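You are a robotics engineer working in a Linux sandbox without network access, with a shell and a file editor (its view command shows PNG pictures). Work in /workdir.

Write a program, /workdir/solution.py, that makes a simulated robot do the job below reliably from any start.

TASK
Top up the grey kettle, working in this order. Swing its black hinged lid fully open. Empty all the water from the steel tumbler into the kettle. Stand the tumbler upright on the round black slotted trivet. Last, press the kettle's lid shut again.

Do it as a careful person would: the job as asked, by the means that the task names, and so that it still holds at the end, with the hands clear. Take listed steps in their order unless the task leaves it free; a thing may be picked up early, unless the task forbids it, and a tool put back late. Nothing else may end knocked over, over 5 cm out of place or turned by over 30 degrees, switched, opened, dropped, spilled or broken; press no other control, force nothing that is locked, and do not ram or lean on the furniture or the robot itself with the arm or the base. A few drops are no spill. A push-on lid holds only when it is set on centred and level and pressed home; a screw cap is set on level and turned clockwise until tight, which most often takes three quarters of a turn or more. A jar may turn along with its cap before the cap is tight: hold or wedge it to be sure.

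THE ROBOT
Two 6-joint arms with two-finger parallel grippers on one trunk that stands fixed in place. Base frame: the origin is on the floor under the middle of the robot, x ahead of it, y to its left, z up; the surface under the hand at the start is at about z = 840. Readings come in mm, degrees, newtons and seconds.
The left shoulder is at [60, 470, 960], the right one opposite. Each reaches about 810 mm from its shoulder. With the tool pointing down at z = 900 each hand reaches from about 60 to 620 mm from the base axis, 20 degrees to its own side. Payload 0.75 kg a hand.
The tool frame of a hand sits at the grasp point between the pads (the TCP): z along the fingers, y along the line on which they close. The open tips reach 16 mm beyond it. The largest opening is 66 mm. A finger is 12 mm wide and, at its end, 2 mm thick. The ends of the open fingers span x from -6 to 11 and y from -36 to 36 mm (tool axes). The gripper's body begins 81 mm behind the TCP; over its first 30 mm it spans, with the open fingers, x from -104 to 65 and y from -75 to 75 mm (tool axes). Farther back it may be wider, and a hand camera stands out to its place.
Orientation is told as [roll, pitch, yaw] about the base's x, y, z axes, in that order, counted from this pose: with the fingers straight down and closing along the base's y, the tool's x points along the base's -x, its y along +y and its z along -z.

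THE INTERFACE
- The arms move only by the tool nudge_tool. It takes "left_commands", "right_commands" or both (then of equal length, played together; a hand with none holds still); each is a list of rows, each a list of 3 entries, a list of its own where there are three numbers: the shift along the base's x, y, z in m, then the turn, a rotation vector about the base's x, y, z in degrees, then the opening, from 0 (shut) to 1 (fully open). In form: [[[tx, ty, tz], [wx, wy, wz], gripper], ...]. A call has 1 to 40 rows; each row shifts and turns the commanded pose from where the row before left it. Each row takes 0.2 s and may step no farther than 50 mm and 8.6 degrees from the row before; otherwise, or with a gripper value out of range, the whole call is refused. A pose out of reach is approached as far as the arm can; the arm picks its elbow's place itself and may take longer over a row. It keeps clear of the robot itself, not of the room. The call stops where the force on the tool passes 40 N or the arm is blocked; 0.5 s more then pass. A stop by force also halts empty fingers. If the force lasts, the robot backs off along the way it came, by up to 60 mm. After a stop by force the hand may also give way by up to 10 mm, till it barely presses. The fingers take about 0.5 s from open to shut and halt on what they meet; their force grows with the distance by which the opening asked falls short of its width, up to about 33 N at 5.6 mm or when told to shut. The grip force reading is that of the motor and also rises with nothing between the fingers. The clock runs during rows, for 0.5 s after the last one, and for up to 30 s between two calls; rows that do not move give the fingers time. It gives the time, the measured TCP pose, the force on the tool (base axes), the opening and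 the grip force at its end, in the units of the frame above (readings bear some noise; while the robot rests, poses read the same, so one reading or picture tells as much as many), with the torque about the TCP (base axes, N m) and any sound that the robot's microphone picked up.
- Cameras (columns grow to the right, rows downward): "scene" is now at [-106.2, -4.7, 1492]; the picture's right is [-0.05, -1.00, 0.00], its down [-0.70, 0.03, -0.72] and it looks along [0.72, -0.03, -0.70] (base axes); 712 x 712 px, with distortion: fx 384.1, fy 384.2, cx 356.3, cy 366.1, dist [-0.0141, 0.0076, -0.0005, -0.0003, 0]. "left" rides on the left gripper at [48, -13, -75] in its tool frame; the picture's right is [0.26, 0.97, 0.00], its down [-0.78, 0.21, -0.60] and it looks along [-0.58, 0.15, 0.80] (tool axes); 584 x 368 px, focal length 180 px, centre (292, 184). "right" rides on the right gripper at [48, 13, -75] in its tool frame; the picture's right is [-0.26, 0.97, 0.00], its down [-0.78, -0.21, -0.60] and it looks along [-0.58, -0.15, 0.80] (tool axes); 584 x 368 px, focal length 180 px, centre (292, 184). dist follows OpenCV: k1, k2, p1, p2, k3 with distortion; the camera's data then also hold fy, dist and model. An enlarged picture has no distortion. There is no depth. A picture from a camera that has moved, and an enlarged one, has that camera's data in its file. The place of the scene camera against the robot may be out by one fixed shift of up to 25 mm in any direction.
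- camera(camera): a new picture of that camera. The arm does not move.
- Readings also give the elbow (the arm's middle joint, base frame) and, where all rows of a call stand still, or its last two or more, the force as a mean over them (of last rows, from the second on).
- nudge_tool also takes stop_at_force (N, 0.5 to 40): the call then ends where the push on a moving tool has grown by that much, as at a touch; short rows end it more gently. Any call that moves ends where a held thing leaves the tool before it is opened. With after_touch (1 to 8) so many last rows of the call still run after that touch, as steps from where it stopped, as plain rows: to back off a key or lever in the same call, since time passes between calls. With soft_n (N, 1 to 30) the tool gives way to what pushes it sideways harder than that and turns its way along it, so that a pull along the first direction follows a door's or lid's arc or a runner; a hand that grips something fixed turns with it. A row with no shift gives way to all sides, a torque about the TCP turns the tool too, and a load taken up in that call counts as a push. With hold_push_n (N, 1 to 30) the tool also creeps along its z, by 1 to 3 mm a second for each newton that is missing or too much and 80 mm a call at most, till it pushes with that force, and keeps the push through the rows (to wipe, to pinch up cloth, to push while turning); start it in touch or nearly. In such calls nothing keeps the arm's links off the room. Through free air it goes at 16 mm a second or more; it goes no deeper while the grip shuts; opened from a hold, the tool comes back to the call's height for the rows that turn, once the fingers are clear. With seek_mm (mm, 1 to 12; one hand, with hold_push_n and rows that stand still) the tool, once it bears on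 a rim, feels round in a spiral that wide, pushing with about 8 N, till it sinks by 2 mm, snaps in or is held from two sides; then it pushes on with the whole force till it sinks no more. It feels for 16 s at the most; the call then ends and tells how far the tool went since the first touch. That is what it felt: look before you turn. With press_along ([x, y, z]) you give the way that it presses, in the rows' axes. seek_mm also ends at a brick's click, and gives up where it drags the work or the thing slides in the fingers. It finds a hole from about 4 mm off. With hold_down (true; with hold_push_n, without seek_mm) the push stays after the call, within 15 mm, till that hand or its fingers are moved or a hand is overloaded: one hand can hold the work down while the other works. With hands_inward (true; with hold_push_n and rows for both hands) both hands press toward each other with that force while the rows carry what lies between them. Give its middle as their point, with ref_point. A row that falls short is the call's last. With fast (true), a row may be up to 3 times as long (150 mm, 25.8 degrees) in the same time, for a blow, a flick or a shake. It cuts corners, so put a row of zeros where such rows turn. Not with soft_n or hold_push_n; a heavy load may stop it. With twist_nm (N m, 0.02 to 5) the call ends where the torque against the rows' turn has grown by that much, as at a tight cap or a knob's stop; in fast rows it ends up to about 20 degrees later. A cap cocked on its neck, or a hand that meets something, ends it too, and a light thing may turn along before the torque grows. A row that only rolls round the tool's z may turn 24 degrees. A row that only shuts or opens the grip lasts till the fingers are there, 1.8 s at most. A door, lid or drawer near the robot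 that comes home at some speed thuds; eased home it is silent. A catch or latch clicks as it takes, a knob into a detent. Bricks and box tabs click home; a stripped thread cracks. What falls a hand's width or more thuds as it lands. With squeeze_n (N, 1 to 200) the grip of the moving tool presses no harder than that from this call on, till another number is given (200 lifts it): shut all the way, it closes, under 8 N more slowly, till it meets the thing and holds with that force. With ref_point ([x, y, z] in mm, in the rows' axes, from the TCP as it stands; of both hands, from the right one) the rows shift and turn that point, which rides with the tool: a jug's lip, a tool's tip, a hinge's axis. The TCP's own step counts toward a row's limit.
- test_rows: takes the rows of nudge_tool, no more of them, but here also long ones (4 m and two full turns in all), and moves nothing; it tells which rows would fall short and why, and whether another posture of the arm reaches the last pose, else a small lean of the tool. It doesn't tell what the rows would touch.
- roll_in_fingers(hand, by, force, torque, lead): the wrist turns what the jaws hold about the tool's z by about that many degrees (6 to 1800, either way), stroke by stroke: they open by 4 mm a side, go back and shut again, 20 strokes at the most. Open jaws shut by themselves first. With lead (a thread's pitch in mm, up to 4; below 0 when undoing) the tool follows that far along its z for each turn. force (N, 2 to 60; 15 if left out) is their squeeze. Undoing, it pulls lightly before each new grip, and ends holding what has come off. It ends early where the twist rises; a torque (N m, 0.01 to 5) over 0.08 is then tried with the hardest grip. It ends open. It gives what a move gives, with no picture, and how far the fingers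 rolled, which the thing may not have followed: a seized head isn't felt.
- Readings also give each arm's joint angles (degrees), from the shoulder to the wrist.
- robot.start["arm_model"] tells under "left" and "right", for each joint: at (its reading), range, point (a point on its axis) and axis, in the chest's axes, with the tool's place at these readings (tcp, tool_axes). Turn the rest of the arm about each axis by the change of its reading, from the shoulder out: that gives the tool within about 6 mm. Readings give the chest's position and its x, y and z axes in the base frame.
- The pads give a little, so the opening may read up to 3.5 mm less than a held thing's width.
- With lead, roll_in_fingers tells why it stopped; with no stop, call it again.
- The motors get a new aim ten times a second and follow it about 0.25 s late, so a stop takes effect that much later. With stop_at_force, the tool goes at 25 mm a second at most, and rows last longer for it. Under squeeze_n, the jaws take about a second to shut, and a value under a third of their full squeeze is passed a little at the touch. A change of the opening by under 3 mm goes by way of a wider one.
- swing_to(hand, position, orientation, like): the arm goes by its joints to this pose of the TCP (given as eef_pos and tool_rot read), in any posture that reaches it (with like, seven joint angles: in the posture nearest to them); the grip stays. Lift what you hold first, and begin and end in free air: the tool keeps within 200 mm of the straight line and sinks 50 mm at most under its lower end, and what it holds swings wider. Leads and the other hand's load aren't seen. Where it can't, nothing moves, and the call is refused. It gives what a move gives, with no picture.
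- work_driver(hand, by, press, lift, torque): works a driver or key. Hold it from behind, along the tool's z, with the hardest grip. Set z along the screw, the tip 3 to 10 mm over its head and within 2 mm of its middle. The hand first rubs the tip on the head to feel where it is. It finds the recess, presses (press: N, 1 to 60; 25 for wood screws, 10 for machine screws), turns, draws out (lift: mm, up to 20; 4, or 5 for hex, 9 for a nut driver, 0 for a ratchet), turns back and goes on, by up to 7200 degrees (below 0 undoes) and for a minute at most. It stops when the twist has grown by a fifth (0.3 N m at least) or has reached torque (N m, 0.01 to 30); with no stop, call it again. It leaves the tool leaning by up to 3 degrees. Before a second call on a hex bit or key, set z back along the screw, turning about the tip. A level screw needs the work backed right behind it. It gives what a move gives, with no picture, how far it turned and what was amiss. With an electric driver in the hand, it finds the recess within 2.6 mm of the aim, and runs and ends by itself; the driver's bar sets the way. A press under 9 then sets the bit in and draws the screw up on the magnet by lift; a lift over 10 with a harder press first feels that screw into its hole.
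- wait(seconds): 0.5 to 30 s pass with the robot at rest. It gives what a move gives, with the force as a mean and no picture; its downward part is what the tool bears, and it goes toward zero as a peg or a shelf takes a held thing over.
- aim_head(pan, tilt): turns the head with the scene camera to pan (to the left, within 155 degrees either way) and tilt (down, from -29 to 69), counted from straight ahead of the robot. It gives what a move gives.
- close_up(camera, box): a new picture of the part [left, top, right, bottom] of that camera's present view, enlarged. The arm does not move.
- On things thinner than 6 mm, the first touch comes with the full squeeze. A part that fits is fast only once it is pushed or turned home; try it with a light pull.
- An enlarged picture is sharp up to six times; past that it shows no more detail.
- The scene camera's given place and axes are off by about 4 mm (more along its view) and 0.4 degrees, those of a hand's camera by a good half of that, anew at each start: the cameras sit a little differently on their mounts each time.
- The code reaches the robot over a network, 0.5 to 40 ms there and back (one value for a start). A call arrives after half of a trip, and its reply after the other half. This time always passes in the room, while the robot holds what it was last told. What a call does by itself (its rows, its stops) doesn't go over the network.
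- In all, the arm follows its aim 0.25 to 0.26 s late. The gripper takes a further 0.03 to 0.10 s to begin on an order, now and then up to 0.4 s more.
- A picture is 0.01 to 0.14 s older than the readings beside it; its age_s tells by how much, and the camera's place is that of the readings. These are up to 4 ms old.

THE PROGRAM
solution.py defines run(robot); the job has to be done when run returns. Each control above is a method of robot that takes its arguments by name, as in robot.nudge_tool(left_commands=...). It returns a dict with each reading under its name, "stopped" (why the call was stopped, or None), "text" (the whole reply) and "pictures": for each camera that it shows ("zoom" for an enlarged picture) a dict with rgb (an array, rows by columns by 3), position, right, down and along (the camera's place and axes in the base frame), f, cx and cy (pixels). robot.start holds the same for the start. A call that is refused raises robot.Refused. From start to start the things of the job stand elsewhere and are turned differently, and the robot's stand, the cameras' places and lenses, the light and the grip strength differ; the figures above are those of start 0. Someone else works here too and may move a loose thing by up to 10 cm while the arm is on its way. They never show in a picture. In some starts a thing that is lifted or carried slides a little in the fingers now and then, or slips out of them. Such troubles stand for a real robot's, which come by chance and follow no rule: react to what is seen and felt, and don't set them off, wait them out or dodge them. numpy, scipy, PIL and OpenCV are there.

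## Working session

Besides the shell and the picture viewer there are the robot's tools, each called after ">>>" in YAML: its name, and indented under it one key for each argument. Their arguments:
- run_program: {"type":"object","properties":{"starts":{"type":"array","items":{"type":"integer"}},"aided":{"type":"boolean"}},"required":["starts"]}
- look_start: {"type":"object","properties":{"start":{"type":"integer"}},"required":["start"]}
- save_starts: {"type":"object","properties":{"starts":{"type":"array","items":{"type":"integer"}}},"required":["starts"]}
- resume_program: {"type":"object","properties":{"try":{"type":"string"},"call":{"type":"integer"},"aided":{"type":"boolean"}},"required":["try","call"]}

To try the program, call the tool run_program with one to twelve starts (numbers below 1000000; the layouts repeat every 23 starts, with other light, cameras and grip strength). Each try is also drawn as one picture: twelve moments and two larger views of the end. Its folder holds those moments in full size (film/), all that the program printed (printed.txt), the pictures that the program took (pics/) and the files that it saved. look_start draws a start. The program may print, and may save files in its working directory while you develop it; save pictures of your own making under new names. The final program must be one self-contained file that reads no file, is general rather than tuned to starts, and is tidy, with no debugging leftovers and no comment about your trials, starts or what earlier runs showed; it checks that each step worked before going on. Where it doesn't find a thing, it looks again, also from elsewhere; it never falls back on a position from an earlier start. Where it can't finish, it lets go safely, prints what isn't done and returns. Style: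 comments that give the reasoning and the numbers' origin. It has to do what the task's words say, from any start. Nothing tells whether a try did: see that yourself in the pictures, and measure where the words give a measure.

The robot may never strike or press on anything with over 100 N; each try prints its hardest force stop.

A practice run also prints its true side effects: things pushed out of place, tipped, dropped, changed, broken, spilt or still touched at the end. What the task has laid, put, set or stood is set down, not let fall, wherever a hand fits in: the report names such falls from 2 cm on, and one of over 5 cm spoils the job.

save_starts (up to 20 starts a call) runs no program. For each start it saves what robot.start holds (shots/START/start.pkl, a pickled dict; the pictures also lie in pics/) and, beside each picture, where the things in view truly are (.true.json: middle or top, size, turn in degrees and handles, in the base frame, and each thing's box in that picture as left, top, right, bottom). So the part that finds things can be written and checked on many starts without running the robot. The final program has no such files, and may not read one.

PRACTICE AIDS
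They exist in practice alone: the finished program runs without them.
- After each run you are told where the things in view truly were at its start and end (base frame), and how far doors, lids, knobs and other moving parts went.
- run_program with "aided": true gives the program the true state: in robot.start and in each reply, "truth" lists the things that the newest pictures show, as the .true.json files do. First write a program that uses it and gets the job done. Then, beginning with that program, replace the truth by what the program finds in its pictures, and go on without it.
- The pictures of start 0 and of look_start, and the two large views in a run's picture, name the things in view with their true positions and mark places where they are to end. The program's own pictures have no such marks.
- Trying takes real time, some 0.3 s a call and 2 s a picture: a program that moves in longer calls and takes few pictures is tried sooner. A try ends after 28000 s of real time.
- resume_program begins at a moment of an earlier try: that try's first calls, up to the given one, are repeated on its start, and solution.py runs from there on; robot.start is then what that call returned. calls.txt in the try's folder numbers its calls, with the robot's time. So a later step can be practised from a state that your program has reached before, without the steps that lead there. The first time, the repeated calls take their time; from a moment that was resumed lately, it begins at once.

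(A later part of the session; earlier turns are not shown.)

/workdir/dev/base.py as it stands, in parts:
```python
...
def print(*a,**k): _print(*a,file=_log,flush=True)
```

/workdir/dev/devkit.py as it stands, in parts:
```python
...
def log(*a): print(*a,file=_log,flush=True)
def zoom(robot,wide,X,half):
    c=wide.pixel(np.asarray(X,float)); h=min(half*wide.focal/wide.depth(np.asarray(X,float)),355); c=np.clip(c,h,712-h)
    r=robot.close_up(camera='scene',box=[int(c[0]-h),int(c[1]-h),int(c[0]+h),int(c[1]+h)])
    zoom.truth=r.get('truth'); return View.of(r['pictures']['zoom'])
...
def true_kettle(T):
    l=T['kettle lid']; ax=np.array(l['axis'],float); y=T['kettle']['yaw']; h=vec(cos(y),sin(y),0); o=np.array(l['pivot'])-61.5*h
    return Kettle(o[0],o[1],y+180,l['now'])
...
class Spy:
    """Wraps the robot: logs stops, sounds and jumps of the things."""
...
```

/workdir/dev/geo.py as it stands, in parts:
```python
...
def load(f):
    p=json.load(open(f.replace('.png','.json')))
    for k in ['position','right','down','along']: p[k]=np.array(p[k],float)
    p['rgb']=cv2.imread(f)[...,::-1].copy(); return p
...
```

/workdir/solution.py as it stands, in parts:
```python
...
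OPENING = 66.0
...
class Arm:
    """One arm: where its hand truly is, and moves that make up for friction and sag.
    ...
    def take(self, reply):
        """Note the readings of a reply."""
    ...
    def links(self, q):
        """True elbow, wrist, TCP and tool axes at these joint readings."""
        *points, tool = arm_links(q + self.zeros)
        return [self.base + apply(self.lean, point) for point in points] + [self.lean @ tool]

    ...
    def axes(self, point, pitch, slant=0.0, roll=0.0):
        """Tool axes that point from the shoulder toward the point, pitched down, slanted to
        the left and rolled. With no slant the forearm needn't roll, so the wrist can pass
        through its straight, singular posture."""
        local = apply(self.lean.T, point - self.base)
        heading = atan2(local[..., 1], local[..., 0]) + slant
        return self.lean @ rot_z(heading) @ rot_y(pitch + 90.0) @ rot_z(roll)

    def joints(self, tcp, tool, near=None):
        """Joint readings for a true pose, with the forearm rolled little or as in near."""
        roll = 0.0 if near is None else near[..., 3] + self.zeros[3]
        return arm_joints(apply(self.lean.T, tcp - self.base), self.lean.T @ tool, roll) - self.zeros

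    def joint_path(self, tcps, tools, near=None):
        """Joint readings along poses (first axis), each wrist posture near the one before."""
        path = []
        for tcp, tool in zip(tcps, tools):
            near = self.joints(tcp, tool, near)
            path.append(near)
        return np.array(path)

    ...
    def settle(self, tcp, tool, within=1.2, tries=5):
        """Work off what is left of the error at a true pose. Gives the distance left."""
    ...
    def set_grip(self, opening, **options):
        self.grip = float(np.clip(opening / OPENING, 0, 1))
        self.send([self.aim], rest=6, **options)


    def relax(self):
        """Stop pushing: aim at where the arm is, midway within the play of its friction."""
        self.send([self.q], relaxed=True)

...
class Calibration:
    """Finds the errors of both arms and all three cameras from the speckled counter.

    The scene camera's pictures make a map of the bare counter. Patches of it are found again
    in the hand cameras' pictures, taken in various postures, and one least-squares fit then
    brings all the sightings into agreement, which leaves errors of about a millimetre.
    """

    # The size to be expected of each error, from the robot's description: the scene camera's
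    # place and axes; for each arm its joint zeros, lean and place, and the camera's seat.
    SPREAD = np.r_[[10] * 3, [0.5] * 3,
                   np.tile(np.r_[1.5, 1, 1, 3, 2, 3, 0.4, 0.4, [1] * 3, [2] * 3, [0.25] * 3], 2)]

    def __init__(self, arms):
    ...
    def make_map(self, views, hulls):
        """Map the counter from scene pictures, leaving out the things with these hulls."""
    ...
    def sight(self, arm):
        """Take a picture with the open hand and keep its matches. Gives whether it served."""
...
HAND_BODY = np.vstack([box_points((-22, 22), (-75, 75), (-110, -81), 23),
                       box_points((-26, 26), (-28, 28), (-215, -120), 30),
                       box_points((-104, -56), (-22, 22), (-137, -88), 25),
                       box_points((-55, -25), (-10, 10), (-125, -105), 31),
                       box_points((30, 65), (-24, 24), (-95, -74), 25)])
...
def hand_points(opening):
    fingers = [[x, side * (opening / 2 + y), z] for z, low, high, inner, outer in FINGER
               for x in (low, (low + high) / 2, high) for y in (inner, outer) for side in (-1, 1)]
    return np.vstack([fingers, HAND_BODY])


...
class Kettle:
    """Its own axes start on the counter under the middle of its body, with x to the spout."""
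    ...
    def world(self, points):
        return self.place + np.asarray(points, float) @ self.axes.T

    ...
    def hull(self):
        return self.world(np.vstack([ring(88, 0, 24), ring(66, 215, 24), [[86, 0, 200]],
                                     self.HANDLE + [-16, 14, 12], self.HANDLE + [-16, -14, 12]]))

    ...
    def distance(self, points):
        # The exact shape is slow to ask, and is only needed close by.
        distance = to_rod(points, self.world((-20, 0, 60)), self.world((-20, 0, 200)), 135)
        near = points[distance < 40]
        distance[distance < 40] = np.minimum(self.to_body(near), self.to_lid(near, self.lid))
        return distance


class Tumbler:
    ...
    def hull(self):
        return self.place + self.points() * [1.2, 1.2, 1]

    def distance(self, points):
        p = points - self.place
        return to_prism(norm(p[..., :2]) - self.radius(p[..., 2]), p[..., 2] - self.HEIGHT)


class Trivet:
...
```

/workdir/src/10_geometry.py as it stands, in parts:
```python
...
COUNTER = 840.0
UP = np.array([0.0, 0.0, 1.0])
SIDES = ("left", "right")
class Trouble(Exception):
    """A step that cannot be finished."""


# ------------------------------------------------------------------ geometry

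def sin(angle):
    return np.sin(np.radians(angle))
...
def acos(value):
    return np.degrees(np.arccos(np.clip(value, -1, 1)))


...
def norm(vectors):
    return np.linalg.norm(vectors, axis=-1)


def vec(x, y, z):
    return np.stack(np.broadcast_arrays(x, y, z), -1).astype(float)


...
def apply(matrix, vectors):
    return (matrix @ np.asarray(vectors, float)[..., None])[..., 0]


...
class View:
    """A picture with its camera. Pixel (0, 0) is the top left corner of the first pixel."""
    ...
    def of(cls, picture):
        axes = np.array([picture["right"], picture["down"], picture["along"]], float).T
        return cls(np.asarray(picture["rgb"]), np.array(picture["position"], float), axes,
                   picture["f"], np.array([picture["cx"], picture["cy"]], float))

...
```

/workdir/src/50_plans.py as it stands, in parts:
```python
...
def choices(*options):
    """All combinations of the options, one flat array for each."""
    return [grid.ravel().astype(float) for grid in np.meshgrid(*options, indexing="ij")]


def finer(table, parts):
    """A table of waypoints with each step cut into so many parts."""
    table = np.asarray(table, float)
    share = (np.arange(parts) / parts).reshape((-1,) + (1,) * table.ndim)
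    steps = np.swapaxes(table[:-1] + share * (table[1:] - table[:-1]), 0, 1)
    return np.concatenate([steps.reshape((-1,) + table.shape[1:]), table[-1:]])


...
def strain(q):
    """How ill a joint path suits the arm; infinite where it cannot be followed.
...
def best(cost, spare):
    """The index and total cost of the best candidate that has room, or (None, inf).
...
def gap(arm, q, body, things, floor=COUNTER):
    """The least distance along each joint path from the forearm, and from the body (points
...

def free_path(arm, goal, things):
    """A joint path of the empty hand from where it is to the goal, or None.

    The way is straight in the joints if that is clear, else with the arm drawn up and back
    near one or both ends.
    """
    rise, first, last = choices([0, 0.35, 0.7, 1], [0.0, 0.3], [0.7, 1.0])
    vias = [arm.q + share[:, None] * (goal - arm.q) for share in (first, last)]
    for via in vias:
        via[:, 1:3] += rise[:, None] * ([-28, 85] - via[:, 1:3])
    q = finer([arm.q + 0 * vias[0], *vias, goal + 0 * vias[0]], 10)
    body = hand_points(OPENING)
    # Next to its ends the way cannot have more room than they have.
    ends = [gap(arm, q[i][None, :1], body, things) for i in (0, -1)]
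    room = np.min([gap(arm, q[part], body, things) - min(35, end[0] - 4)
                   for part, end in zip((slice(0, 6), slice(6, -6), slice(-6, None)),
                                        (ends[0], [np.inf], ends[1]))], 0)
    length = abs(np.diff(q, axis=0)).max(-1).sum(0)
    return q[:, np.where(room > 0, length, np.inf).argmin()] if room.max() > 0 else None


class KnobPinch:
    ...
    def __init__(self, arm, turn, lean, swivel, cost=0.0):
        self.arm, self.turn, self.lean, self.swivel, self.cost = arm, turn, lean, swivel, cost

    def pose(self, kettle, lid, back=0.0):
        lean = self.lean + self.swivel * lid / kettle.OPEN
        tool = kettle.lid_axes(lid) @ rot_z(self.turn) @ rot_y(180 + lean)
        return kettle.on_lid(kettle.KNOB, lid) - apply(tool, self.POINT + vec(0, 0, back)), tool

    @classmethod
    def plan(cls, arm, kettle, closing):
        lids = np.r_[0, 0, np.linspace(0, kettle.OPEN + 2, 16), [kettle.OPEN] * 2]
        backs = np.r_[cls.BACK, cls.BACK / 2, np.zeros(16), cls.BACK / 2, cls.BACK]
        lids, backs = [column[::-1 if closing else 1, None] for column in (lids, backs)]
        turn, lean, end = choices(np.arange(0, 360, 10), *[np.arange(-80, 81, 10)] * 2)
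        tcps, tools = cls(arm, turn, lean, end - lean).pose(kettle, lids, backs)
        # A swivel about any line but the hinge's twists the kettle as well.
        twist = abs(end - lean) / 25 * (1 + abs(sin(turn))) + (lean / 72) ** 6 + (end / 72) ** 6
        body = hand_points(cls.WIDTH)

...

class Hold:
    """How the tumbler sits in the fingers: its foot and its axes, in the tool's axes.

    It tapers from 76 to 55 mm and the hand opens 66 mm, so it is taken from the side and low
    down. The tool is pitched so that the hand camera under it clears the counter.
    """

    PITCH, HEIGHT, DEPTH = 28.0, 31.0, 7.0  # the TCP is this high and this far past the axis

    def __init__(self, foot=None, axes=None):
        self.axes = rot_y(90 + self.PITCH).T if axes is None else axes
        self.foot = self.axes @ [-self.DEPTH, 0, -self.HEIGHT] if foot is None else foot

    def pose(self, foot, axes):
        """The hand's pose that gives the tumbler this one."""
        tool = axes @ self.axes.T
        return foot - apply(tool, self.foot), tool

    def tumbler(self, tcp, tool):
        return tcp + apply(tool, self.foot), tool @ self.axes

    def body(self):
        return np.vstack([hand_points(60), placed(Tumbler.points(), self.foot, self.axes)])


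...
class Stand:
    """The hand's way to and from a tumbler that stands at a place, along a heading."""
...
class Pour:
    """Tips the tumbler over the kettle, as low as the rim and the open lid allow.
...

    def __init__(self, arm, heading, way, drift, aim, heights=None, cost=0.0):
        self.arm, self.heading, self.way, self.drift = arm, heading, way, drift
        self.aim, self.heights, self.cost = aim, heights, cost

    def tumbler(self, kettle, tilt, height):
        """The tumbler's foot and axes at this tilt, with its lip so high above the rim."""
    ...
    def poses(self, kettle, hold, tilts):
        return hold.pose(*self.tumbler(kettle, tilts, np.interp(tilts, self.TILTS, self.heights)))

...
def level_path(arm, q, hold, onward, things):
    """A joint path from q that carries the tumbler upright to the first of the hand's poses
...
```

```bash
cd /workdir && cat dev/p4.py dev/p1.py dev/layouts.py dev/mont.py; ls runs/015_start4 runs/015_start4/pics; cat runs/015_start4/log.txt | cut -c1-260 | head -70; python3 -c "
import json;print(json.dumps(json.load(open('shots/0/pics/000_scene.true.json')),indent=0)[:3000])" | tr '\n' ' '; ls shots/0/pics
```

```text
exec(open('/workdir/dev/off.py').read())
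H=Hold()
for s in range(23):
    K,C,T=lay(s); K.lid=82; t=time.time(); out=''
    for arm in arms:
        S=Stand.plans(arm,C.place,H,[K,T]); P=Pour.plans(arm,K,H); D=Stand.plans(arm,T.place+18*UP,H,[K])
        sl=lambda p:wrap(p.heading-bearing(arm,p.place))
        out+=f' | {arm.side[0]} '+(f'pick {S[0].cost:.1f} s{sl(S[0]):.0f}' if S else 'pick -')
        if P:
            p=P[0]; on=p.poses(K,H,p.TILTS); q=arm.joint_path(*on)
            out+=f' pour {p.cost:.1f} s{wrap(p.heading-bearing(arm,K.place)):.0f} a{p.way-p.heading:.0f} d{p.drift:.0f} aim{p.aim[0]:.0f},{p.aim[1]:.0f} h{p.heights[5]:.0f}-{p.heights[9]:.0f} e{q[:,2].min():.0f}'
        else: out+=' pour -'
        out+=(f' put {D[0].cost:.1f} s{sl(D[0]):.0f}' if D else ' put -')
        if S and P:
            q=arm.joints(*S[0].pose(H,0,55)); p,c=level_path(arm,q,H,on,[K,T]); out+=f' carry {c:.1f}'
            if p is not None and D:
                p,c=level_path(arm,p[-1],H,D[0].pose(H,np.array([0,0,35,70,85.]),np.array([55,0,0,0,70.])),[K,T]); out+=f' {c:.1f}'
    print(s,round(time.time()-t,1),out)
exec(open('/workdir/dev/off.py').read())
for s in range(23):
    K,C,T=lay(s); t=time.time(); out=''
    for closing in (0,1):
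      out+=' ||'
      for arm in arms:
        g=KnobPinch.plan(arm,K,closing)
        if g:
            q=g.arm.joint_path(*g.pose(K,np.linspace(0,84,16)))
            out+=f' {g.arm.side[0]}K c{g.cost:.1f} ({g.turn:.0f},{g.lean:.0f},{g.swivel:.0f}) e{q[:,2].min():.0f}'
        g=FingerLift.plan(arm,K,closing)
        if g: out+=f' {g.arm.side[0]}F c{g.cost:.1f} ({g.side:.0f},{g.turn:.0f},{g.swerve:.0f})'
    print(s,K.heading,round(time.time()-t,1),out)
import json,pickle,numpy as np
L={}
for s in range(23):
    t=json.load(open(f'/workdir/shots/{s}/pics/000_scene.true.json'))['things']
    d={}
    for o in t:
        if o['name']=='kettle lid': d['pivot']=o['pivot'];d['knob']=o['handles'][0];d['lid']=o['centre'];d['axis']=o['axis']
        if o['name']=='steel tumbler': d['cup']=o['centre']
        if o['name']=='kettle': d['kettle']=o['centre'];d['yaw']=o['yaw']
        if o['name']=='trivet' and 'top' in o: d['trivet']=o['top'];d['tyaw']=o['yaw']
    L[s]=d
if __name__=='__main__':
    for s,d in L.items():
        st=pickle.load(open(f'/workdir/shots/{s}/start.pkl','rb'))
        p=st['pictures']['scene']
        print(s,'lid',d['lid'][:2],'yaw',d['yaw'],'cup',d['cup'][:2],'triv',d['trivet'][:2],'cam',p['position'],p['f'],st['head pan, tilt'],st['left_eef_pos'],st['right_eef_pos'], np.round(np.linalg.norm(np.subtract(d['knob'],d['pivot'])[:2]),1))
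import sys,cv2,numpy as np
def mont(files,out,cols=3,w=600,label=True):
    ims=[]
    for f in files:
        im=cv2.imread(f) if isinstance(f,str) else f
        s=w/im.shape[1]; im=cv2.resize(im,None,fx=s,fy=s,interpolation=cv2.INTER_AREA if s<1 else cv2.INTER_CUBIC)
        if label and isinstance(f,str): cv2.putText(im,'/'.join(f.split('/')[-3::2]),(3,14),0,0.45,(0,255,255),1)
        ims.append(im)
    rows=[]
    for i in range(0,len(ims),cols):
        r=ims[i:i+cols]; h=max(a.shape[0] for a in r)
        row=np.zeros((h,w*cols,3),np.uint8)
        for j,a in enumerate(r): row[:a.shape[0],j*w:j*w+min(w,a.shape[1])]=a[:,:w]
        rows.append(row)
    cv2.imwrite(out,np.vstack(rows))
if __name__=='__main__':
    mont(sys.argv[4:],sys.argv[1],int(sys.argv[2]),int(sys.argv[3]))
runs/015_start4:
calls.txt
film
film.png
log.txt
pics
printed.txt
solution.py

runs/015_start4/pics:
000_left.json
000_left.png
000_right.json
000_right.png
000_scene.json
000_scene.png
001_zoom.json
001_zoom.png
002_zoom.json
002_zoom.png
004_left.json
004_left.png
006_left.json
006_left.png
009_left.json
009_left.png
012_left.json
012_left.png
014_left.json
014_left.png
017_left.json
017_left.png
020_right.json
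020_right.png
023_right.json
023_right.png
025_right.json
025_right.png
028_right.json
028_right.png
030_right.json
030_right.png
033_right.json
033_right.png
064_zoom.json
064_zoom.png
069_zoom.json
069_zoom.png
070_right.json
070_right.png
076_right.json
076_right.png
078_zoom.json
078_zoom.png
079_right.json
079_right.png
083_zoom.json
083_zoom.png
084_right.json
084_right.png
088_zoom.json
088_zoom.png
090_zoom.json
090_zoom.png
093_zoom.json
093_zoom.png
095_zoom.json
095_zoom.png
097_zoom.json
097_zoom.png
099_zoom.json
099_zoom.png
102_zoom.json
102_zoom.png
104_zoom.json
104_zoom.png
107_zoom.json
107_zoom.png
111_zoom.json
111_zoom.png
122_zoom.json
122_zoom.png
left None [-27.6  -8.3  82.2  -0.  106.   -0.1] [-0.4 -1.1 -0.7] True
left None [-51.3  -5.5  77.3  10.   91.4 -68.8] [-0.3  1.4 -0.2] True
left None [-56.6  -3.5  78.2  -1.   71.8  60.8] [-0.1  0.3 -4.3] True
left None [-57.9  -3.7  76.5   1.7  73.1 -60.9] [-2.   1.1  6.2] True
left None [-37.1 -10.7  86.  -18.9  82.   38.2] [ 4.2 -3.1 -2.2] True
left None [-35.6 -45.  140.9   0.8  49.4  -0.6] [-2.2  0.7 -0.8] True
right None [ 27.8  -8.3  82.6   0.  106.    0.5] [-1.2  1.3 -3.3] True
right None [ 51.5  -5.3  76.9 -10.6  91.7  68.6] [ 0.9 -1.2  0.9] True
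right None [ 56.4  -3.2  77.7   1.3  72.4 -60.8] [ 0.4 -0.4 -4.2] True
right None [57.8 -3.5 76.5 -1.6 73.3 60.6] [-1.  -1.6  4.5] True
right None [ 37.  -11.1  86.   19.4  82.4 -38.6] [1.7 2.1 0.7] True
right None [ 35.4 -44.6 140.5  -0.2  49.3   0.4] [-0.6  1.1  0.2] True
misfit 0.061742691671156535 1.7848138809204102
[1.15, 1.04, -6.49, 0.34, -0.23, -0.75, -1.03, 0.04, -0.06, 1.27, -1.65, 2.32, 0.13, -0.01, -0.2, -0.91, -0.05, 2.47, -1.61, -5.6, -0.12, 0.11, 0.02, -0.73, -0.37, -0.06, 0.52, 1.49, -2.73, 0.2, 0.52, 0.19, 0.9, 0.18, 2.5, -1.74, -1.85, -0.14, 0.2, 0.0]
{'arm': <<run_path>.Arm object at 0x7f277c9bd6a0>, 'turn': np.float64(30.0), 'lean': np.float64(-40.0), 'swivel': np.float64(0.0), 'cost': np.float64(0.4057519610048289)}
at t 65.7 tcp [ 461.1   38.8 1069.9] F [10.  -8.  -2.3] open 46.1 0.1 lid -0.0 kettle [469.0, 80.0, 938.0] 81.0 0 cup [348.0, -244.0, 888.0] 0 {}
grip t 69.2 tcp [ 460.4   38.5 1069.8] F [ 16.8 -12.3   3.6] open 23.4 7.5 lid 0.1 kettle [469.0, 80.0, 938.0] 82.0 0 cup [348.0, -244.0, 888.0] 0 {}
offset [ 0.3 -1.2 -1.9] [-0.2  0.  -0. ]
78 t 75.8 tcp [ 473.5  122.4 1111.9] F [ 1.7 -1.7  3.8] open 23.4 7.7 lid 78.0 kettle [469.0, 80.0, 938.0] 82.0 0 cup [348.0, -244.0, 888.0] 0 {}
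81 t 77.3 tcp [ 474.2  126.3 1110.8] F [ 1.6 -1.9  4.8] open 23.4 8.2 lid 81.1 kettle [469.0, 80.0, 938.0] 82.0 0 cup [348.0, -244.0, 888.0] 0 {}
  err [ 1.1 -3.  -4.7]
83 t 78.7 tcp [ 474.1  128.2 1110.3] F [ 2.  -1.7  5.5] open 23.4 7.4 lid 82.0 kettle [468.0, 81.0, 938.0] 82.0 0 cup [348.0, -244.0, 888.0] 0 {}
  err [ 0.6 -3.7 -4.4]
rel t 80.8 tcp [ 473.7  128.6 1110.8] F [-0.8 -0.4  4.7] open 46.3 0.1 lid 82.0 kettle [469.0, 80.0, 938.0] 82.0 0 cup [348.0, -244.0, 888.0] 0 {}
back t 83.1 tcp [ 461.8  182.1 1093.3] F [13.3 -6.  -6.8] open 46.3 0.0 lid 82.0 kettle [469.0, 80.0, 938.0] 82.0 0 cup [348.0, -244.0, 888.0] 0 {}
{'arm': <<run_path>.Arm object at 0x7f277c9ed090>, 'place': array([ 348., -244.,  840.]), 'heading': np.float64(74.19612404642072), 'cost': np.float64(0.7557302602992041)} {'arm': <<run_path>.Arm object at 0x7f277c9ed090>, 'heading': np.float64(59.145129411036
pre t 105.9 tcp [ 330.9 -304.9  871.7] F [ 4.5 -2.3  5.2] open 65.9 0.1 lid 82.0 kettle [469.0, 80.0, 938.0] 82.0 0 cup [348.0, -244.0, 888.0] 0 {}
in t 113.7 tcp [ 349.6 -237.4  870.7] F [-8.9 -5.1  5.9] open 65.9 0.1 lid 82.0 kettle [469.0, 80.0, 938.0] 82.0 0 cup [348.0, -244.0, 888.0] 0 {}
[ 349.9 -237.3  871. ]
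grip t 116.3 tcp [ 350.1 -236.6  869.9] F [-6.2 -1.5  5.7] open 53.5 20.1 lid 82.0 kettle [469.0, 80.0, 938.0] 82.0 0 cup [349.0, -244.0, 889.0] 0 {}
up t 119.1 tcp [ 351.4 -237.5  917.2] F [ -1.4  -2.5 -12.9] open 53.5 20.3 lid 82.0 kettle [469.0, 80.0, 938.0] 82.0 0 cup [350.0, -245.0, 935.0] 0 {}
[ 349.4 -244.3  886.2]
[[  15.1    3.4  141.6   96.3   48.5 -137.1]
 [  15.1    3.4  141.6   96.3   48.5 -137.1]
 [  15.1    3.4  141.6   96.3   48.5 -137.1]
 [  23.9    8.   112.2   78.2   43.6 -103.2]
 [  29.    23.7   71.1   56.6   49.8  -69.5]
 [  33.8   19.1   78.3   51.8   36.4  -60.7]
 [  39.2   16.2   82.8   38.5   24.3  -42.7]
 [  40.6   20.6   76.2   35.5   25.9  -39.2]
 [  42.    25.2   68.9   32.4   27.9  -35.7]
 [  42.    25.2   68.9   32.4   27.9  -35.7]
 [  42.    25.2   68.9   32.4   27.9  -35.7]]
over t 125.0 tcp [ 515.1   -0.9 1082.8] F [-16.9 -15.5  -6.9] open 53.5 20.5 lid 82.0 kettle [469.0, 80.0, 938.0] 82.0 0 cup [510.0, -5.0, 1101.0] 1 {}
[ 42.2  25.9  69.4  31.9  27.  -35.7] [ 511.5   -7.1 1051.8] [ 510.5   -8.6 1061. ]
40 t 129.1 tcp [ 526.8  -15.  1082.1] F [2.9 1.7 6.2] open 53.5 19.1 lid 82.0 kettle [469.0, 80.0, 938.0] 82.0 0 cup [512.0, -10.0, 1098.0] 40 {}
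    [ 48.1  25.5  68.8 -20.6  27.2 -20.3] [ 515.2  -12.8 1096.7] 39.83299526847752
50 t 131.1 tcp [ 528.1  -18.  1076.3] F [-1.6 -1.8  1.1] open 53.5 19.1 lid 82.0 kettle [469.0, 80.0, 938.0] 82.0 0 cup [511.0, -11.0, 1090.0] 50 {}
    [ 50.   25.7  71.  -38.2  27.1 -11.7] [ 514.7  -14.  1088.9] 50.10823894127157
58 t 132.9 tcp [ 528.2  -16.7 1078.5] F [-0.6 -2.6  1.5] open 53.5 19.5 lid 82.0 kettle [469.0, 80.0, 938.0] 82.0 0 cup [511.0, -9.0, 1090.0] 58 {}
    [ 51.5  26.2  71.  -48.3  28.7  -8.7] [ 513.6  -11.5 1089.3] 57.77171910453142
66 t 134.7 tcp [ 529.   -17.3 1079.4] F [-0.9 -4.8  0.9] open 53.5 19.5 lid 82.0 kettle [469.0, 80.0, 938.0] 82.0 0 cup [510.0, -8.0, 1089.0] 66 {}
    [ 52.7  26.7  71.6 -57.9  30.5  -6.2] [ 513.5  -11.2 1088.3] 65.55978810378748
75 t 136.6 tcp [ 527.3  -14.6 1088. ] F [3.2 3.  4.9] open 53.4 19.3 lid 82.0 kettle [469.0, 80.0, 938.0] 82.0 0 cup [507.0, -5.0, 1094.0] 76 {}
    [ 54.6  27.3  71.7 -69.7  33.3  -3.6] [ 510.8   -7.6 1094.1] 75.5488023433479
85 t 138.6 tcp [ 523.9  -12.9 1091. ] F [-0.3 -2.8  3.9] open 53.2 18.9 lid 82.0 kettle [469.0, 80.0, 938.0] 82.0 0 cup [503.0, -2.0, 1094.0] 85 {}
    [ 56.2  28.2  72.  -78.1  37.   -3.7] [ 507.    -5.2 1094.4] 84.78968426183954
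100 t 141.0 tcp [ 514.1   -2.2 1109.3] F [ -7.1 -12.8  -0.3] open 53.2 18.9 lid 81.9 kettle [469.0, 80.0, 938.0] 82.0 0 cup [493.0, 9.0, 1107.0] 100 {}
    [ 59.   29.6  71.3 -90.3  42.3  -6.4] [ 497.     5.6 1108.1] 99.91869838411219
118 t 143.6 tcp [ 501.4   11.4 1119.8] F [ -7.4 -15.8  -1.1] open 53.2 18.7 lid 81.9 kettle [469.0, 80.0, 938.0] 82.0 0 cup [481.0, 22.0, 1112.0] 118 {}
    [  61.6   32.    71.4 -103.8   48.2  -10.7] [ 485.2   18.3 1113.2] 118.01743719448403
{'name': 'steel tumbler', 'centre': [481.0, 22.0, 1112.0], 'size': [76.0, 76.0, 97.0], 'yaw': 135.0, 'tilt': 118, 'foot_top_z': [1055.0, 1168.0]} {'name': 'kettle', 'centre': [469.0, 80.0, 938.0], 'size': [219.0, 156.0, 196.0], 'yaw': 82.0, 'tilt': 0, 'foot_to
level t 148.8 tcp [ 513.3   -2.7 1091.4] F [-1.2 -0.1  3.3] open 53.2 19.1 lid 81.9 kettle [469.0, 80.0, 938.0] 82.0 0 cup [508.0, -7.0, 1110.0] 1 {}
above t 155.3 tcp [ 532.1 -174.   933.1] F [-10.5  -5.7   1.5] open 53.2 18.7 lid 81.9 kettle [469.0, 80.0, 938.0] 82.0 0 cup [525.0, -176.0, 952.0] 0 {}
10 t 157.9 tcp [ 533.8 -172.9  902.7] F [4.6 2.  5. ] open 53.2 19.0 lid 81.9 kettle [469.0, 80.0, 938.0] 82.0 0 cup [526.0, -175.0, 922.0] 1 {}
    [1.9 1.3 3.7]
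4 t 159.2 tcp [ 532.6 -172.2  894.9] F [2.1 0.8 4.4] open 53.2 18.9 lid 81.9 kettle [469.0, 80.0, 938.0] 82.0 0 cup [525.0, -175.0, 914.0] 1 {}
    [0.6 2.  1.9]
0 t 160.4 tcp [ 532.4 -172.6  890.7] F [1.8 1.6 4.9] open 53.2 18.8 lid 81.9 kettle [469.0, 80.0, 938.0] 82.0 0 cup [525.0, -175.0, 910.0] 1 {}
    [0.4 1.7 1.7]
{ "time_s": 0.0, "things": [ { "name": "kettle lid", "centre": [ 444.0, 23.0, 1039.0 ], "handles": [ [ 447.0, 7.0, 1062.0 ] ], "moves": "turns", "axis": [ -0.99, -0.16, 0.0 ], "pivot": [ 435.0, 81.0, 1039.0 ], "now": -0.0, "shut_open": [ 0.0, 82.0 ], "box": [ 290, 313, 354, 355 ] }, { "name": "steel tumbler", "centre": [ 264.0, 50.0, 888.0 ], "size": [ 76.0, 76.0, 97.0 ], "yaw": -94.0, "tilt": 0, "foot_top_z": [ 840.0, 937.0 ], "box": [ 288, 431, 334, 492 ] }, { "name": "kettle", "centre": [ 440.0, 51.0, 938.0 ], "size": [ 219.0, 156.0, 196.0 ], "yaw": 99.0, "tilt": 0, "foot_top_z": [ 840.0, 1036.0 ], "handles": [ [ 425.0, 143.0, 953.0 ] ], "box": [ 257, 318, 370, 433 ] }, { "name": "trivet", "top": [ 470.0, -235.0, 858.0 ], "size": [ 122.0, 122.0 ], "yaw": 88.0 }, { "name": "trivet", "centre": [ 470.0, -235.0, 849.0 ], "size": [ 180.0, 180.0, 18.0 ], "yaw": 88.0, "tilt": 0, "foot_top_z": [ 840.0, 858.0 ], "box": [ 405, 359, 486, 420 ] }, { "name": "water bowl", "centre": [ 620.0, 400.0, 872.0 ], "size": [ 162.0, 162.0, 65.0 ], "yaw": -90.0, "tilt": 0, "foot_top_z": [ 840.0, 905.0 ], "box": [ 133, 316, 205, 370 ] } ] } 000_left.json
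000_left.png
000_left.true.json
000_right.json
000_right.png
000_right.true.json
000_scene.json
000_scene.png
000_scene.true.json
```

View /workdir/start0/pics/000_scene.png

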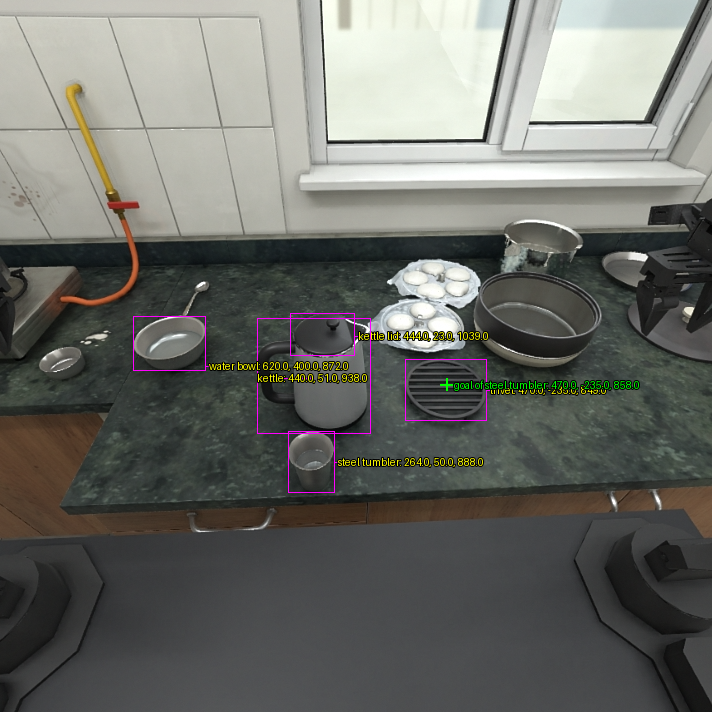

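```bash
cd /workdir && python3 - <<'EOF'
import re
p='src/50_plans.py'; s=open(p).read()
s=s.replace('''def free_path(arm, goal, things):
    """A joint path of the empty hand from where it is to the goal, or None.
''','''def free_path(arm, goal, body, things):
    """A joint path from where the arm is to the goal, with room for the body, or None.
''')
s=s.replace('''    body = hand_points(OPENING)
    # Next to its ends the way cannot have more room than they have.
    ends =''','''    # Next to its ends the way cannot have more room than they have.
    ends =''')
# Pour keeps its kettle
s=s.replace('''    def __init__(self, arm, heading, way, drift, aim, heights=None, cost=0.0):
        self.arm, self.heading, self.way, self.drift = arm, heading, way, drift
''','''    def __init__(self, arm, heading, way, drift, aim, heights=None, cost=0.0):
        self.arm, self.heading, self.way, self.drift = arm, heading, way, drift
''')
s=s.replace('''class Hold:
''','''class Press:
    """The shut fingertips on top of the lid's knob."""

    TOP = Kettle.KNOB + 10 * UP
    WAIT = 45.0                             # how high over it the hand waits

    def __init__(self, arm, pitch, slant, cost=0.0):
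        self.arm, self.pitch, self.slant, self.cost = arm, pitch, slant, cost

    def pose(self, kettle, up):
        tool = self.arm.axes(kettle.place, self.pitch + 0.0 * up, self.slant)
        # What touches is the lowest corner of the tips.
        return kettle.world(self.TOP) + vec(0, 0, up) - apply(tool, [8, 0, 16]), tool

    @classmethod
    def plan(cls, arm, kettle):
        pitch, slant = choices(np.arange(25, 86, 10), [-30, -15, 0, 15, 30])
        q = arm.joint_path(*cls(arm, pitch, slant).pose(kettle, np.array([[cls.WAIT], [20], [-8]])))
        cost = strain(q) + ((85 - pitch) / 50) ** 2 + (slant / 30) ** 2
        index, cost = best(cost, lambda some: gap(arm, q[:, some], HAND_BODY, [kettle]) - 8)
        return None if index is None else cls(arm, pitch[index], slant[index], cost)


class Hold:
''')
open(p,'w').write(s)
EOF
cat > src/80_job.py <<'EOF'


# ------------------------------------------------------------------ the job

def cheapest(plans, what):
    plans = [plan for plan in plans if plan]
    if not plans:
        raise Trouble("neither arm can " + what)
    return min(plans, key=lambda plan: plan.cost)


class Job:
    # Postures for the calibration: the left hand's x, y and z, its pitch, slant and roll. They
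    # turn every joint, show much bare counter and keep 90 mm above the kettle.
    POSTURES = [(330, 330, 1150, 90, 0, 0), (320, 200, 1170, 70, 25, -40),
                (300, 100, 1180, 55, 0, 60), (300, 100, 1180, 55, 0, -60),
                (310, 200, 1170, 60, -30, 0), (260, 330, 1020, 55, 0, 0)]

    def __init__(self, robot):
        self.robot = robot
        self.arms = [Arm(robot, side) for side in SIDES]
        self.calibration = Calibration(self.arms)
        self.eyes = Eyes(robot, self.arms, self.calibration)
        self.kettle = self.tumbler = self.trivet = None
        self.holder = self.hold = None      # the arm that has the tumbler, and how
        self.full = True

    # -- looking

    def things(self):
        return [self.kettle, self.trivet] + ([] if self.holder else [self.tumbler])

    def look(self):
        """Find all the things anew, with the empty hands out of the way."""
        self.park()
        self.kettle = self.eyes.find_kettle()
        self.trivet = self.eyes.find_trivet()
        if not self.holder:
            self.tumbler = self.eyes.find_tumbler()

    def confirm(self, name):
        """See that a thing is still where it was planned for; someone may have moved it."""
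        before = getattr(self, name)
        now = self.eyes.follow(before)
        if now is None or norm(now.hull() - before.hull()).max() > 8:
            raise Setback(f"the {name} is not where it was")
        setattr(self, name, now)

    # -- moving

    def go(self, arm, poses, pace, touching=False):
        self.follow(arm, arm.joint_path(*poses, near=arm.q), pace, touching)

    def follow(self, arm, path, pace, touching=False):
        stopped = arm.follow(path, pace, touching)
        if stopped:
            raise Setback(f"the {arm.side} arm was stopped: {stopped}")

    def travel(self, arm, goal):
        """Go to these joint readings, round the things, with no water in the hand."""
        body = self.hold.body() if arm is self.holder else hand_points(OPENING)
        path = free_path(arm, goal, body, self.things())
        if path is None:
            raise Setback(f"the {arm.side} arm has no free way")
        self.follow(arm, path, (35, 7))

    def park(self):
        for arm in self.arms:
            if arm is not self.holder and abs(arm.q - arm.home).max() > 3:
                self.travel(arm, arm.home)

    def calibrate(self):
        self.calibration.make_map(self.eyes.counter(), [thing.hull() for thing in self.things()])
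        for arm in self.arms:
            for x, y, z, pitch, slant, roll in self.POSTURES:
                point = vec(x, -arm.sign * y, z)
                tool = arm.axes(point, pitch, -arm.sign * slant, -arm.sign * roll)
                self.follow(arm, [arm.joints(point, tool)], (40, 8))
                self.calibration.sight(arm)
            self.follow(arm, [arm.home], (40, 8))
        self.calibration.solve()

    # -- the lid

    def swing_lid(self, closing):
        plans = [way.plan(arm, self.kettle, closing) for arm in self.arms
                 for way in (KnobPinch, FingerLift)]
        plan = cheapest(plans, "work the lid")
        (self.swing_by_knob if isinstance(plan, KnobPinch) else self.swing_by_edge)(plan, closing)

    def swing_by_knob(self, pinch, closing):
        arm, lid = pinch.arm, self.kettle.lid
        arm.grip = pinch.WIDTH / OPENING
        self.travel(arm, arm.joints(*pinch.pose(self.kettle, lid, pinch.BACK)))
        self.confirm("kettle")
        kettle = self.kettle
        try:
            for backs, pace in (([40, 20, 15], (15, 4)), ([7, 0], (6, 4))):
                self.go(arm, pinch.pose(kettle, np.full(len(backs), lid), np.array(backs)), pace)
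                arm.settle(*pinch.pose(kettle, lid, backs[-1]))
            # A light pinch lets the knob turn a little in it, and tugs less at the kettle.
            arm.set_grip(0, squeeze_n=6)
            if not 17 < arm.opening < 29:
                raise Setback("the fingers missed the knob")
            # The arc starts from where the hand has truly got to.
            (tcp, tool), (meant_tcp, meant_tool) = arm.pose(), pinch.pose(kettle, lid)
            shift, turn = meant_tool.T @ (tcp - meant_tcp), meant_tool.T @ tool
            stages = [np.linspace(lid, 4, 14), [0.0]] if closing else [np.linspace(lid, 78, 14), [81.0], [83.0]]
            for stage, lids in enumerate(stages):
                tcps, tools = pinch.pose(kettle, np.array(lids))
                try:
                    self.go(arm, (tcps + apply(tools, shift), tools @ turn), (5, 3), stage > 0)
                finally:
                    lid = pinch.lid_at(kettle, arm.pose()[0] - arm.pose()[1] @ turn.T @ shift)
        finally:
            arm.set_grip(pinch.WIDTH)
            kettle.lid = lid
            self.go(arm, pinch.pose(kettle, np.full(3, lid), np.array([20, 40, pinch.BACK])), (10, 4))

    def swing_by_edge(self, lift, closing):
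        arm, tables = lift.arm, lift.SHUTS if closing else lift.OPENS
        near, swing, off = [np.array(table, float) for table in tables.values()]
        arm.grip = near[0, 4] / OPENING
        self.travel(arm, arm.joints(*lift.pose(self.kettle, near[0])))
        self.confirm("kettle")
        kettle = self.kettle
        for rows, pace in ((near[:2], (15, 4)), (near[1:], (5, 3))):
            self.go(arm, lift.pose(kettle, finer(rows, 3)), pace)
            arm.settle(*lift.pose(kettle, rows[-1]))
        if not closing:
            swing = np.vstack([swing, swing[-1] + [4, 0, 0, 0, 0], swing[-1] + [7, 0, 0, 0, 0]])
        for rows in zip(swing, swing[1:]):
            arm.grip = rows[1][4] / OPENING
            self.go(arm, lift.pose(kettle, finer(rows, 2)[1:]), (4, 3), touching=True)
        kettle.lid = off[-1, 0]
        self.go(arm, lift.pose(kettle, finer(off, 3)[1:]), (6, 3), touching=True)

    def open_lid(self):
        if self.kettle.lid < self.kettle.OPEN - 2.5:
            self.swing_lid(closing=False)
            self.look()
        if self.kettle.lid < self.kettle.OPEN - 2.5:
            raise Setback("the lid is not fully open")

    def shut_lid(self):
        if self.kettle.lid > 10:
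            self.swing_lid(closing=True)
            self.look()
        if self.kettle.lid > 10:
            raise Setback("the lid is still open")
        press = cheapest([Press.plan(arm, self.kettle) for arm in self.arms], "press the lid")
        arm, arm.grip = press.arm, 0.0
        self.travel(arm, arm.joints(*press.pose(self.kettle, press.WAIT)))
        self.confirm("kettle")
        try:
            pressed = self.lower(arm, lambda up: press.pose(self.kettle, up))
        finally:
            self.go(arm, press.pose(self.kettle, np.array([press.WAIT])), (10, 4))
        arm.grip = 1.0
        self.look()
        if not pressed or self.kettle.lid > 3:
            raise Setback("the lid is not pressed home")

    def lower(self, arm, pose):
        """Go down through pose(up) till something bears the hand. Gives whether it does.

        The force reading is mostly friction, so a touch shows better in the hand's staying
        behind its aim. The arm is soft: 6 mm behind is a push of about 5 N.
        """
        self.go(arm, pose(np.array([14.0])), (10, 4))
        arm.settle(*pose(14.0))
        for up in np.arange(6.0, -20, -4):
            self.go(arm, pose(np.array([up])), (5, 4), touching=True)
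            if arm.pose()[0][2] - pose(up)[0][2] > 6:
                return True
        return False

    # -- the tumbler

    def stands(self, arm, place, hold):
        under = norm((place - self.trivet.place)[:2]) < Trivet.RADIUS
        return Stand.plans(arm, place, hold, [self.kettle] + ([] if under else [self.trivet]))[:4]

    def on_trivet(self):
        return self.trivet.place + Trivet.HEIGHT * UP

    def check_hold(self):
        """See that the tumbler is still in the hand, and how it sits there."""
        arm = self.holder
        if not 44 < arm.opening < 64:
            self.holder, arm.load = None, 0.0
            raise Setback("the tumbler is not in the hand")
        self.hold = self.eyes.in_hand(arm, self.hold)

    def pick_up(self, stand):
        arm, hold = stand.arm, Hold()
        arm.grip = 1.0
        self.travel(arm, arm.joints(*stand.pose(hold, *stand.SIDEWAYS[0])))
        self.confirm("tumbler")
        stand.place = self.tumbler.place
        try:
            self.go(arm, stand.pose(hold, np.array([78, 70]), np.array([35, 4])), (15, 4))
            arm.settle(*stand.pose(hold, 70, 0))
            self.confirm("tumbler")
            stand.place = self.tumbler.place
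            self.go(arm, stand.pose(hold, np.array([60, 50, 42]), 0), (8, 4))
            arm.settle(*stand.pose(hold, 42, 0))
            self.go(arm, stand.pose(hold, np.array([30, 15, 0]), 0), (5, 4))
            arm.set_grip(0, squeeze_n=30)
            self.holder, self.hold, arm.load = arm, hold, 0.2 if self.full else 0.08
            if 44 < arm.opening < 64:
                self.go(arm, stand.pose(hold, 0, np.array([15, 35, stand.LIFT])), (6, 4))
            self.check_hold()
        except Setback:
            if not self.holder or not 44 < arm.opening < 64:
                self.let_go(stand, hold)
            raise

    def let_go(self, stand, hold):
        arm, self.holder = stand.arm, None
        arm.relax()
        arm.set_grip(OPENING)
        arm.load = 0.0
        self.go(arm, stand.pose(hold, np.array([20, 45, 70, 85]), np.array([0, 0, 5, 70])), (8, 4))

    def carry(self, onward):
        arm = self.holder
        if self.full:
            path, _ = level_path(arm, arm.q, self.hold, onward, self.things())
            if path is None:
                raise Setback("there is no level way for the tumbler")
            self.follow(arm, path, (20, 4))
        else:
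            self.travel(arm, arm.joints(onward[0][0], onward[1][0]))
        self.check_hold()

    def put_down(self, stand):
        arm = self.holder
        self.carry(stand.away(self.hold))
        if stand.place[2] > COUNTER:
            self.confirm("trivet")
            stand.place = self.on_trivet()
        if not self.lower(arm, lambda up: stand.pose(self.hold, 0, up)):
            self.go(arm, stand.pose(self.hold, 0, np.array([stand.LIFT])), (10, 4))
            raise Setback("nothing bears the tumbler")
        self.tumbler = Tumbler(*stand.place)
        self.let_go(stand, self.hold)

    def route(self, uses, onward):
        """The cheapest of the uses that the tumbler can be brought to, with the way to pick it
        up for that (None if it is in the hand). onward(use, hold) gives a use's poses."""
        hold = self.hold if self.holder else Hold()
        pairs = [(use.cost, None, use) for use in uses if use.arm is self.holder]
        for arm in [] if self.holder else self.arms:
            pairs += [(stand.cost + use.cost, stand, use)
                      for stand in self.stands(arm, self.tumbler.place, hold)
                      for use in uses if use.arm is arm]
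        winner, lowest = None, np.inf
        for cost, stand, use in sorted(pairs, key=lambda pair: pair[0]):
            if cost + 1 >= lowest:
                break
            q = stand.lifted(hold) if stand else use.arm.q
            if self.full:
                cost += level_path(use.arm, q, hold, onward(use, hold), [self.kettle, self.trivet])[1]
            if cost < lowest:
                winner, lowest = (stand, use), cost
        return winner

    def pass_over(self, taker):
        """Stand the tumbler on bare counter where the other arm can take it."""
        giver, = [arm for arm in self.arms if arm is not taker]
        hold, uses = self.hold if self.holder else Hold(), []
        for place in self.eyes.bare_places([self.kettle, self.trivet]):
            takes = self.stands(taker, place, Hold())
            for stand in self.stands(giver, place, hold)[:2] if takes else []:
                stand.cost += takes[0].cost
                uses.append(stand)
        route = self.route(sorted(uses, key=lambda use: use.cost)[:8], Stand.away)
        if not route:
            raise Trouble("there is no place to pass the tumbler to the other arm")
        if route[0]:
            self.pick_up(route[0])
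        self.put_down(route[1])
        self.look()

    def fetch(self, plans, onward):
        """Get the tumbler into a hand that can do one of plans(arm, hold). Gives that plan."""
        for _ in range(2):
            uses = [use for arm in self.arms
                    for use in plans(arm, self.hold if arm is self.holder else Hold())]
            route = self.route(uses, onward)
            if route and route[0]:
                self.pick_up(route[0])
                route = self.route(plans(self.holder, self.hold), onward)
            if route:
                return route[1]
            self.pass_over(cheapest(uses, "bring the tumbler there").arm)
        raise Setback("the tumbler could not be fetched")

    def empty_tumbler(self):
        def plans(arm, hold):
            pours = Pour.plans(arm, self.kettle, hold)
            # An arm that cannot reach the trivet afterwards has to pass the tumbler on.
            puts = [stand.cost for stand in self.stands(arm, self.on_trivet(), hold)]
            for pour in pours:
                pour.cost += min(puts + [4])
            return pours

        def onward(pour, hold):
            return pour.poses(self.kettle, hold, pour.TILTS)

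        self.open_lid()
        pour = self.fetch(plans, onward)
        arm = self.holder
        self.carry(onward(pour, self.hold))
        self.confirm("kettle")

        def tip(start, end, pace):
            self.go(arm, pour.poses(self.kettle, self.hold, np.linspace(start, end, 12)), pace)

        tip(0, pour.FLOWING, (12, 4))
        arm.settle(*pour.poses(self.kettle, self.hold, pour.FLOWING), within=2)
        self.check_hold()
        tip(pour.FLOWING, 75, (6, 1.6))
        arm.load = 0.12
        tip(75, pour.TILTS[-1], (8, 2))
        arm.load = 0.08
        arm.take(self.robot.wait(seconds=2))
        self.check_hold()
        self.full = False
        tip(pour.TILTS[-1], 0, (20, 6))

    def stand_tumbler(self):
        def stands():
            return (not self.holder and self.tumbler.place[2] > COUNTER
                    and norm((self.tumbler.place - self.trivet.place)[:2]) < 30)

        if not stands():
            self.put_down(self.fetch(lambda arm, hold: self.stands(arm, self.on_trivet(), hold), Stand.away))
            self.look()
        if not stands():
            raise Setback("the tumbler does not stand on the trivet")

    def do(self, step):
        """Do a step, and after a setback look again and try anew."""
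        for _ in range(5):
            try:
                return step()
            except Setback as setback:
                print("Trying again:", setback)
                self.look()
        raise Trouble("too many setbacks")


def run(robot):
    job = Job(robot)
    job.look()
    job.calibrate()
    job.look()
    for step in (job.open_lid, job.empty_tumbler, job.stand_tumbler, job.shut_lid):
        job.do(step)
EOF
python3 - <<'EOF'
p='/workdir/src/50_plans.py'; s=open(p).read()
s=s.replace('''    @classmethod
    def plans(cls, arm, place, hold, things):''','''    def away(self, hold):
        """The poses from above the place down to it and away from the tumbler."""
        return self.pose(hold, *np.vstack([[0, self.LIFT], self.SIDEWAYS[::-1]]).T)

    def lifted(self, hold):
        """The joint readings after picking up."""
        back, up = finer(np.vstack([self.SIDEWAYS, [0, self.LIFT]]), 3).T
        return self.arm.joint_path(*self.pose(hold, back, up))[-1]

    @classmethod
    def plans(cls, arm, place, hold, things):''')
s=s.replace('''    @classmethod
    def plan(cls, arm, kettle, closing):
        lids = np.r_''','''    def lid_at(self, kettle, tcp):
        """The lid's angle at which the pinch is nearest to this TCP."""
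        lids = np.arange(0, kettle.OPEN + 0.1, 0.5)
        return lids[norm(self.pose(kettle, lids)[0] - tcp).argmin()]

    @classmethod
    def plan(cls, arm, kettle, closing):
        lids = np.r_''')
open(p,'w').write(s)
p='/workdir/src/10_geometry.py'; s=open(p).read()
s=s.replace('''    """A step that cannot be finished."""
''','''    """A step that cannot be finished."""


class Setback(Trouble):
    """A step that went wrong, but may be tried again after a new look."""
''')
open(p,'w').write(s)
EOF
cat > dev/stub.py <<'EOF'

# ---- truth-fed eyes that record a dataset
RECORD=[]
class Eyes:
    def __init__(s,robot,arms,cal):
        s.robot,s.arms,s.cal=robot,arms,cal; s.wide=View.of(robot.start['pictures']['scene'])
    def shot(s,tag,X,half,hold=None,arm=None,camera=None):
        if camera: s.robot.camera(camera=camera)
        else: zoom(s.robot,s.wide,X,half)
        RECORD.append(dict(tag=tag,call=s.robot.n,T=pickle.loads(pickle.dumps(s.robot.T)),errors=s.cal.errors.copy(),readings=[a.reading for a in s.arms],openings=[a.opening for a in s.arms],
            hold=hold and (hold.foot,hold.axes),arm=arm and arm.side,camera=camera))
        pickle.dump(RECORD,open('record.pkl','wb'))
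    def counter(s): return [zoom(s.robot,s.wide,[450,y,840],330) for y in (250,-250)]
    def get(s,kind):
        T=s.robot.T
        if kind is Kettle: return true_kettle(T)
        if kind is Trivet: return Trivet(*T['trivet']['top'][:2])
        c=T['steel tumbler']['centre']; return Tumbler(c[0],c[1],COUNTER if c[2]<897 else COUNTER+18)
    def find_kettle(s):
        s.shot('survey',[470,-70,900],470); k=s.get(Kettle); s.shot('find kettle',k.place+140*UP,200); return k
    def find_trivet(s): return s.get(Trivet)
    def find_tumbler(s):
        k=s.get(Tumbler); s.shot('find tumbler',k.place+50*UP,130); return k
    def follow(s,thing):
        s.shot('follow '+type(thing).__name__,thing.hull().mean(0),200 if isinstance(thing,Kettle) else 130)
        for a in s.arms:
            if abs(a.q-a.home).max()>3: s.shot('follow '+type(thing).__name__,None,None,arm=a,camera=a.side)
        return s.get(type(thing))
    def in_hand(s,arm,hold):
        f,A=hold.tumbler(*arm.pose()); s.shot('hand',f+A@[0,0,48.5],130,hold,arm); s.shot('hand',None,None,hold,arm,arm.side)
        t=s.robot.T['steel tumbler']; d=t['centre']-(f+A@[0,0,48.5]); log('   in hand: off',A.T@d,'tilt',round(acos(A[2,2]),1),t['tilt'],'open',arm.opening,'q',arm.q)
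        return hold
    def bare_places(s,things):
        g=vec(*choices(np.arange(280,441,40),np.arange(-160,161,40)),COUNTER)
        return g[np.min([t.distance(g+30*UP) for t in things],0)>75]

def traced(name):
    f=getattr(Job,name)
    def g(self,*a,**k):
        t=time.time()
        def short(x):
            if hasattr(x,'cost'): return type(x).__name__+str({k:(v.side if k=='arm' else np.round(v,1).tolist()) for k,v in vars(x).items()})
            return x if isinstance(x,(str,bool)) else ''
        log('>',name,*[short(x) for x in a],'call',self.robot.n,'t',self.robot.last['time'])
        try: r=f(self,*a,**k)
        except Exception as e:
            log('< ',name,'raised',repr(e)); raise
        T=self.robot.T; log('< ',name,short(r),'lid',T['kettle lid']['now'],'kettle',T['kettle']['centre'],T['kettle']['yaw'],T['kettle']['tilt'],'cup',T['steel tumbler']['centre'],T['steel tumbler']['tilt'],'trivet',T['trivet']['top'],'real',round(time.time()-t,1))
        return r
    setattr(Job,name,g)
for n in 'calibrate swing_by_knob swing_by_edge shut_lid lower pick_up put_down pass_over fetch empty_tumbler'.split(): traced(n)
_follow=Arm.follow
def follow(self,path,*a,**k):
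    r=_follow(self,path,*a,**k); d=self.q-path[-1]; e=self.pose()[0]-self.links(np.asarray(path[-1]))[2]
    if abs(d).max()>4 or norm(e)>10: log('   ! off the path',self.side,'q',self.q,'meant',path[-1],'tcp error',e,'call',self.robot.n)
    return r
Arm.follow=follow
_solve=Calibration.solve
def solve(self):
    r=_solve(self); log('   sightings',len(self.sightings),'misfit',round(r,2),np.round(self.errors,2).tolist()); return r
Calibration.solve=solve
_run=run
def run(robot):
    _run(Spy(robot))
EOF
cat > dev/mk.sh <<'EOF'
#!/bin/bash
cd /workdir; cat src/[1-58]*.py dev/devkit.py dev/stub.py > solution.py; python3 -m py_compile solution.py
EOF
chmod +x dev/mk.sh; dev/mk.sh; cat runs/015_start4/calls.txt | head -8
```

```text
1 0.0 s close_up
2 0.1 s close_up
3 2.1 s nudge_tool
4 2.1 s camera
5 5.0 s nudge_tool
6 5.0 s camera
7 9.8 s nudge_tool
8 9.9 s camera
```

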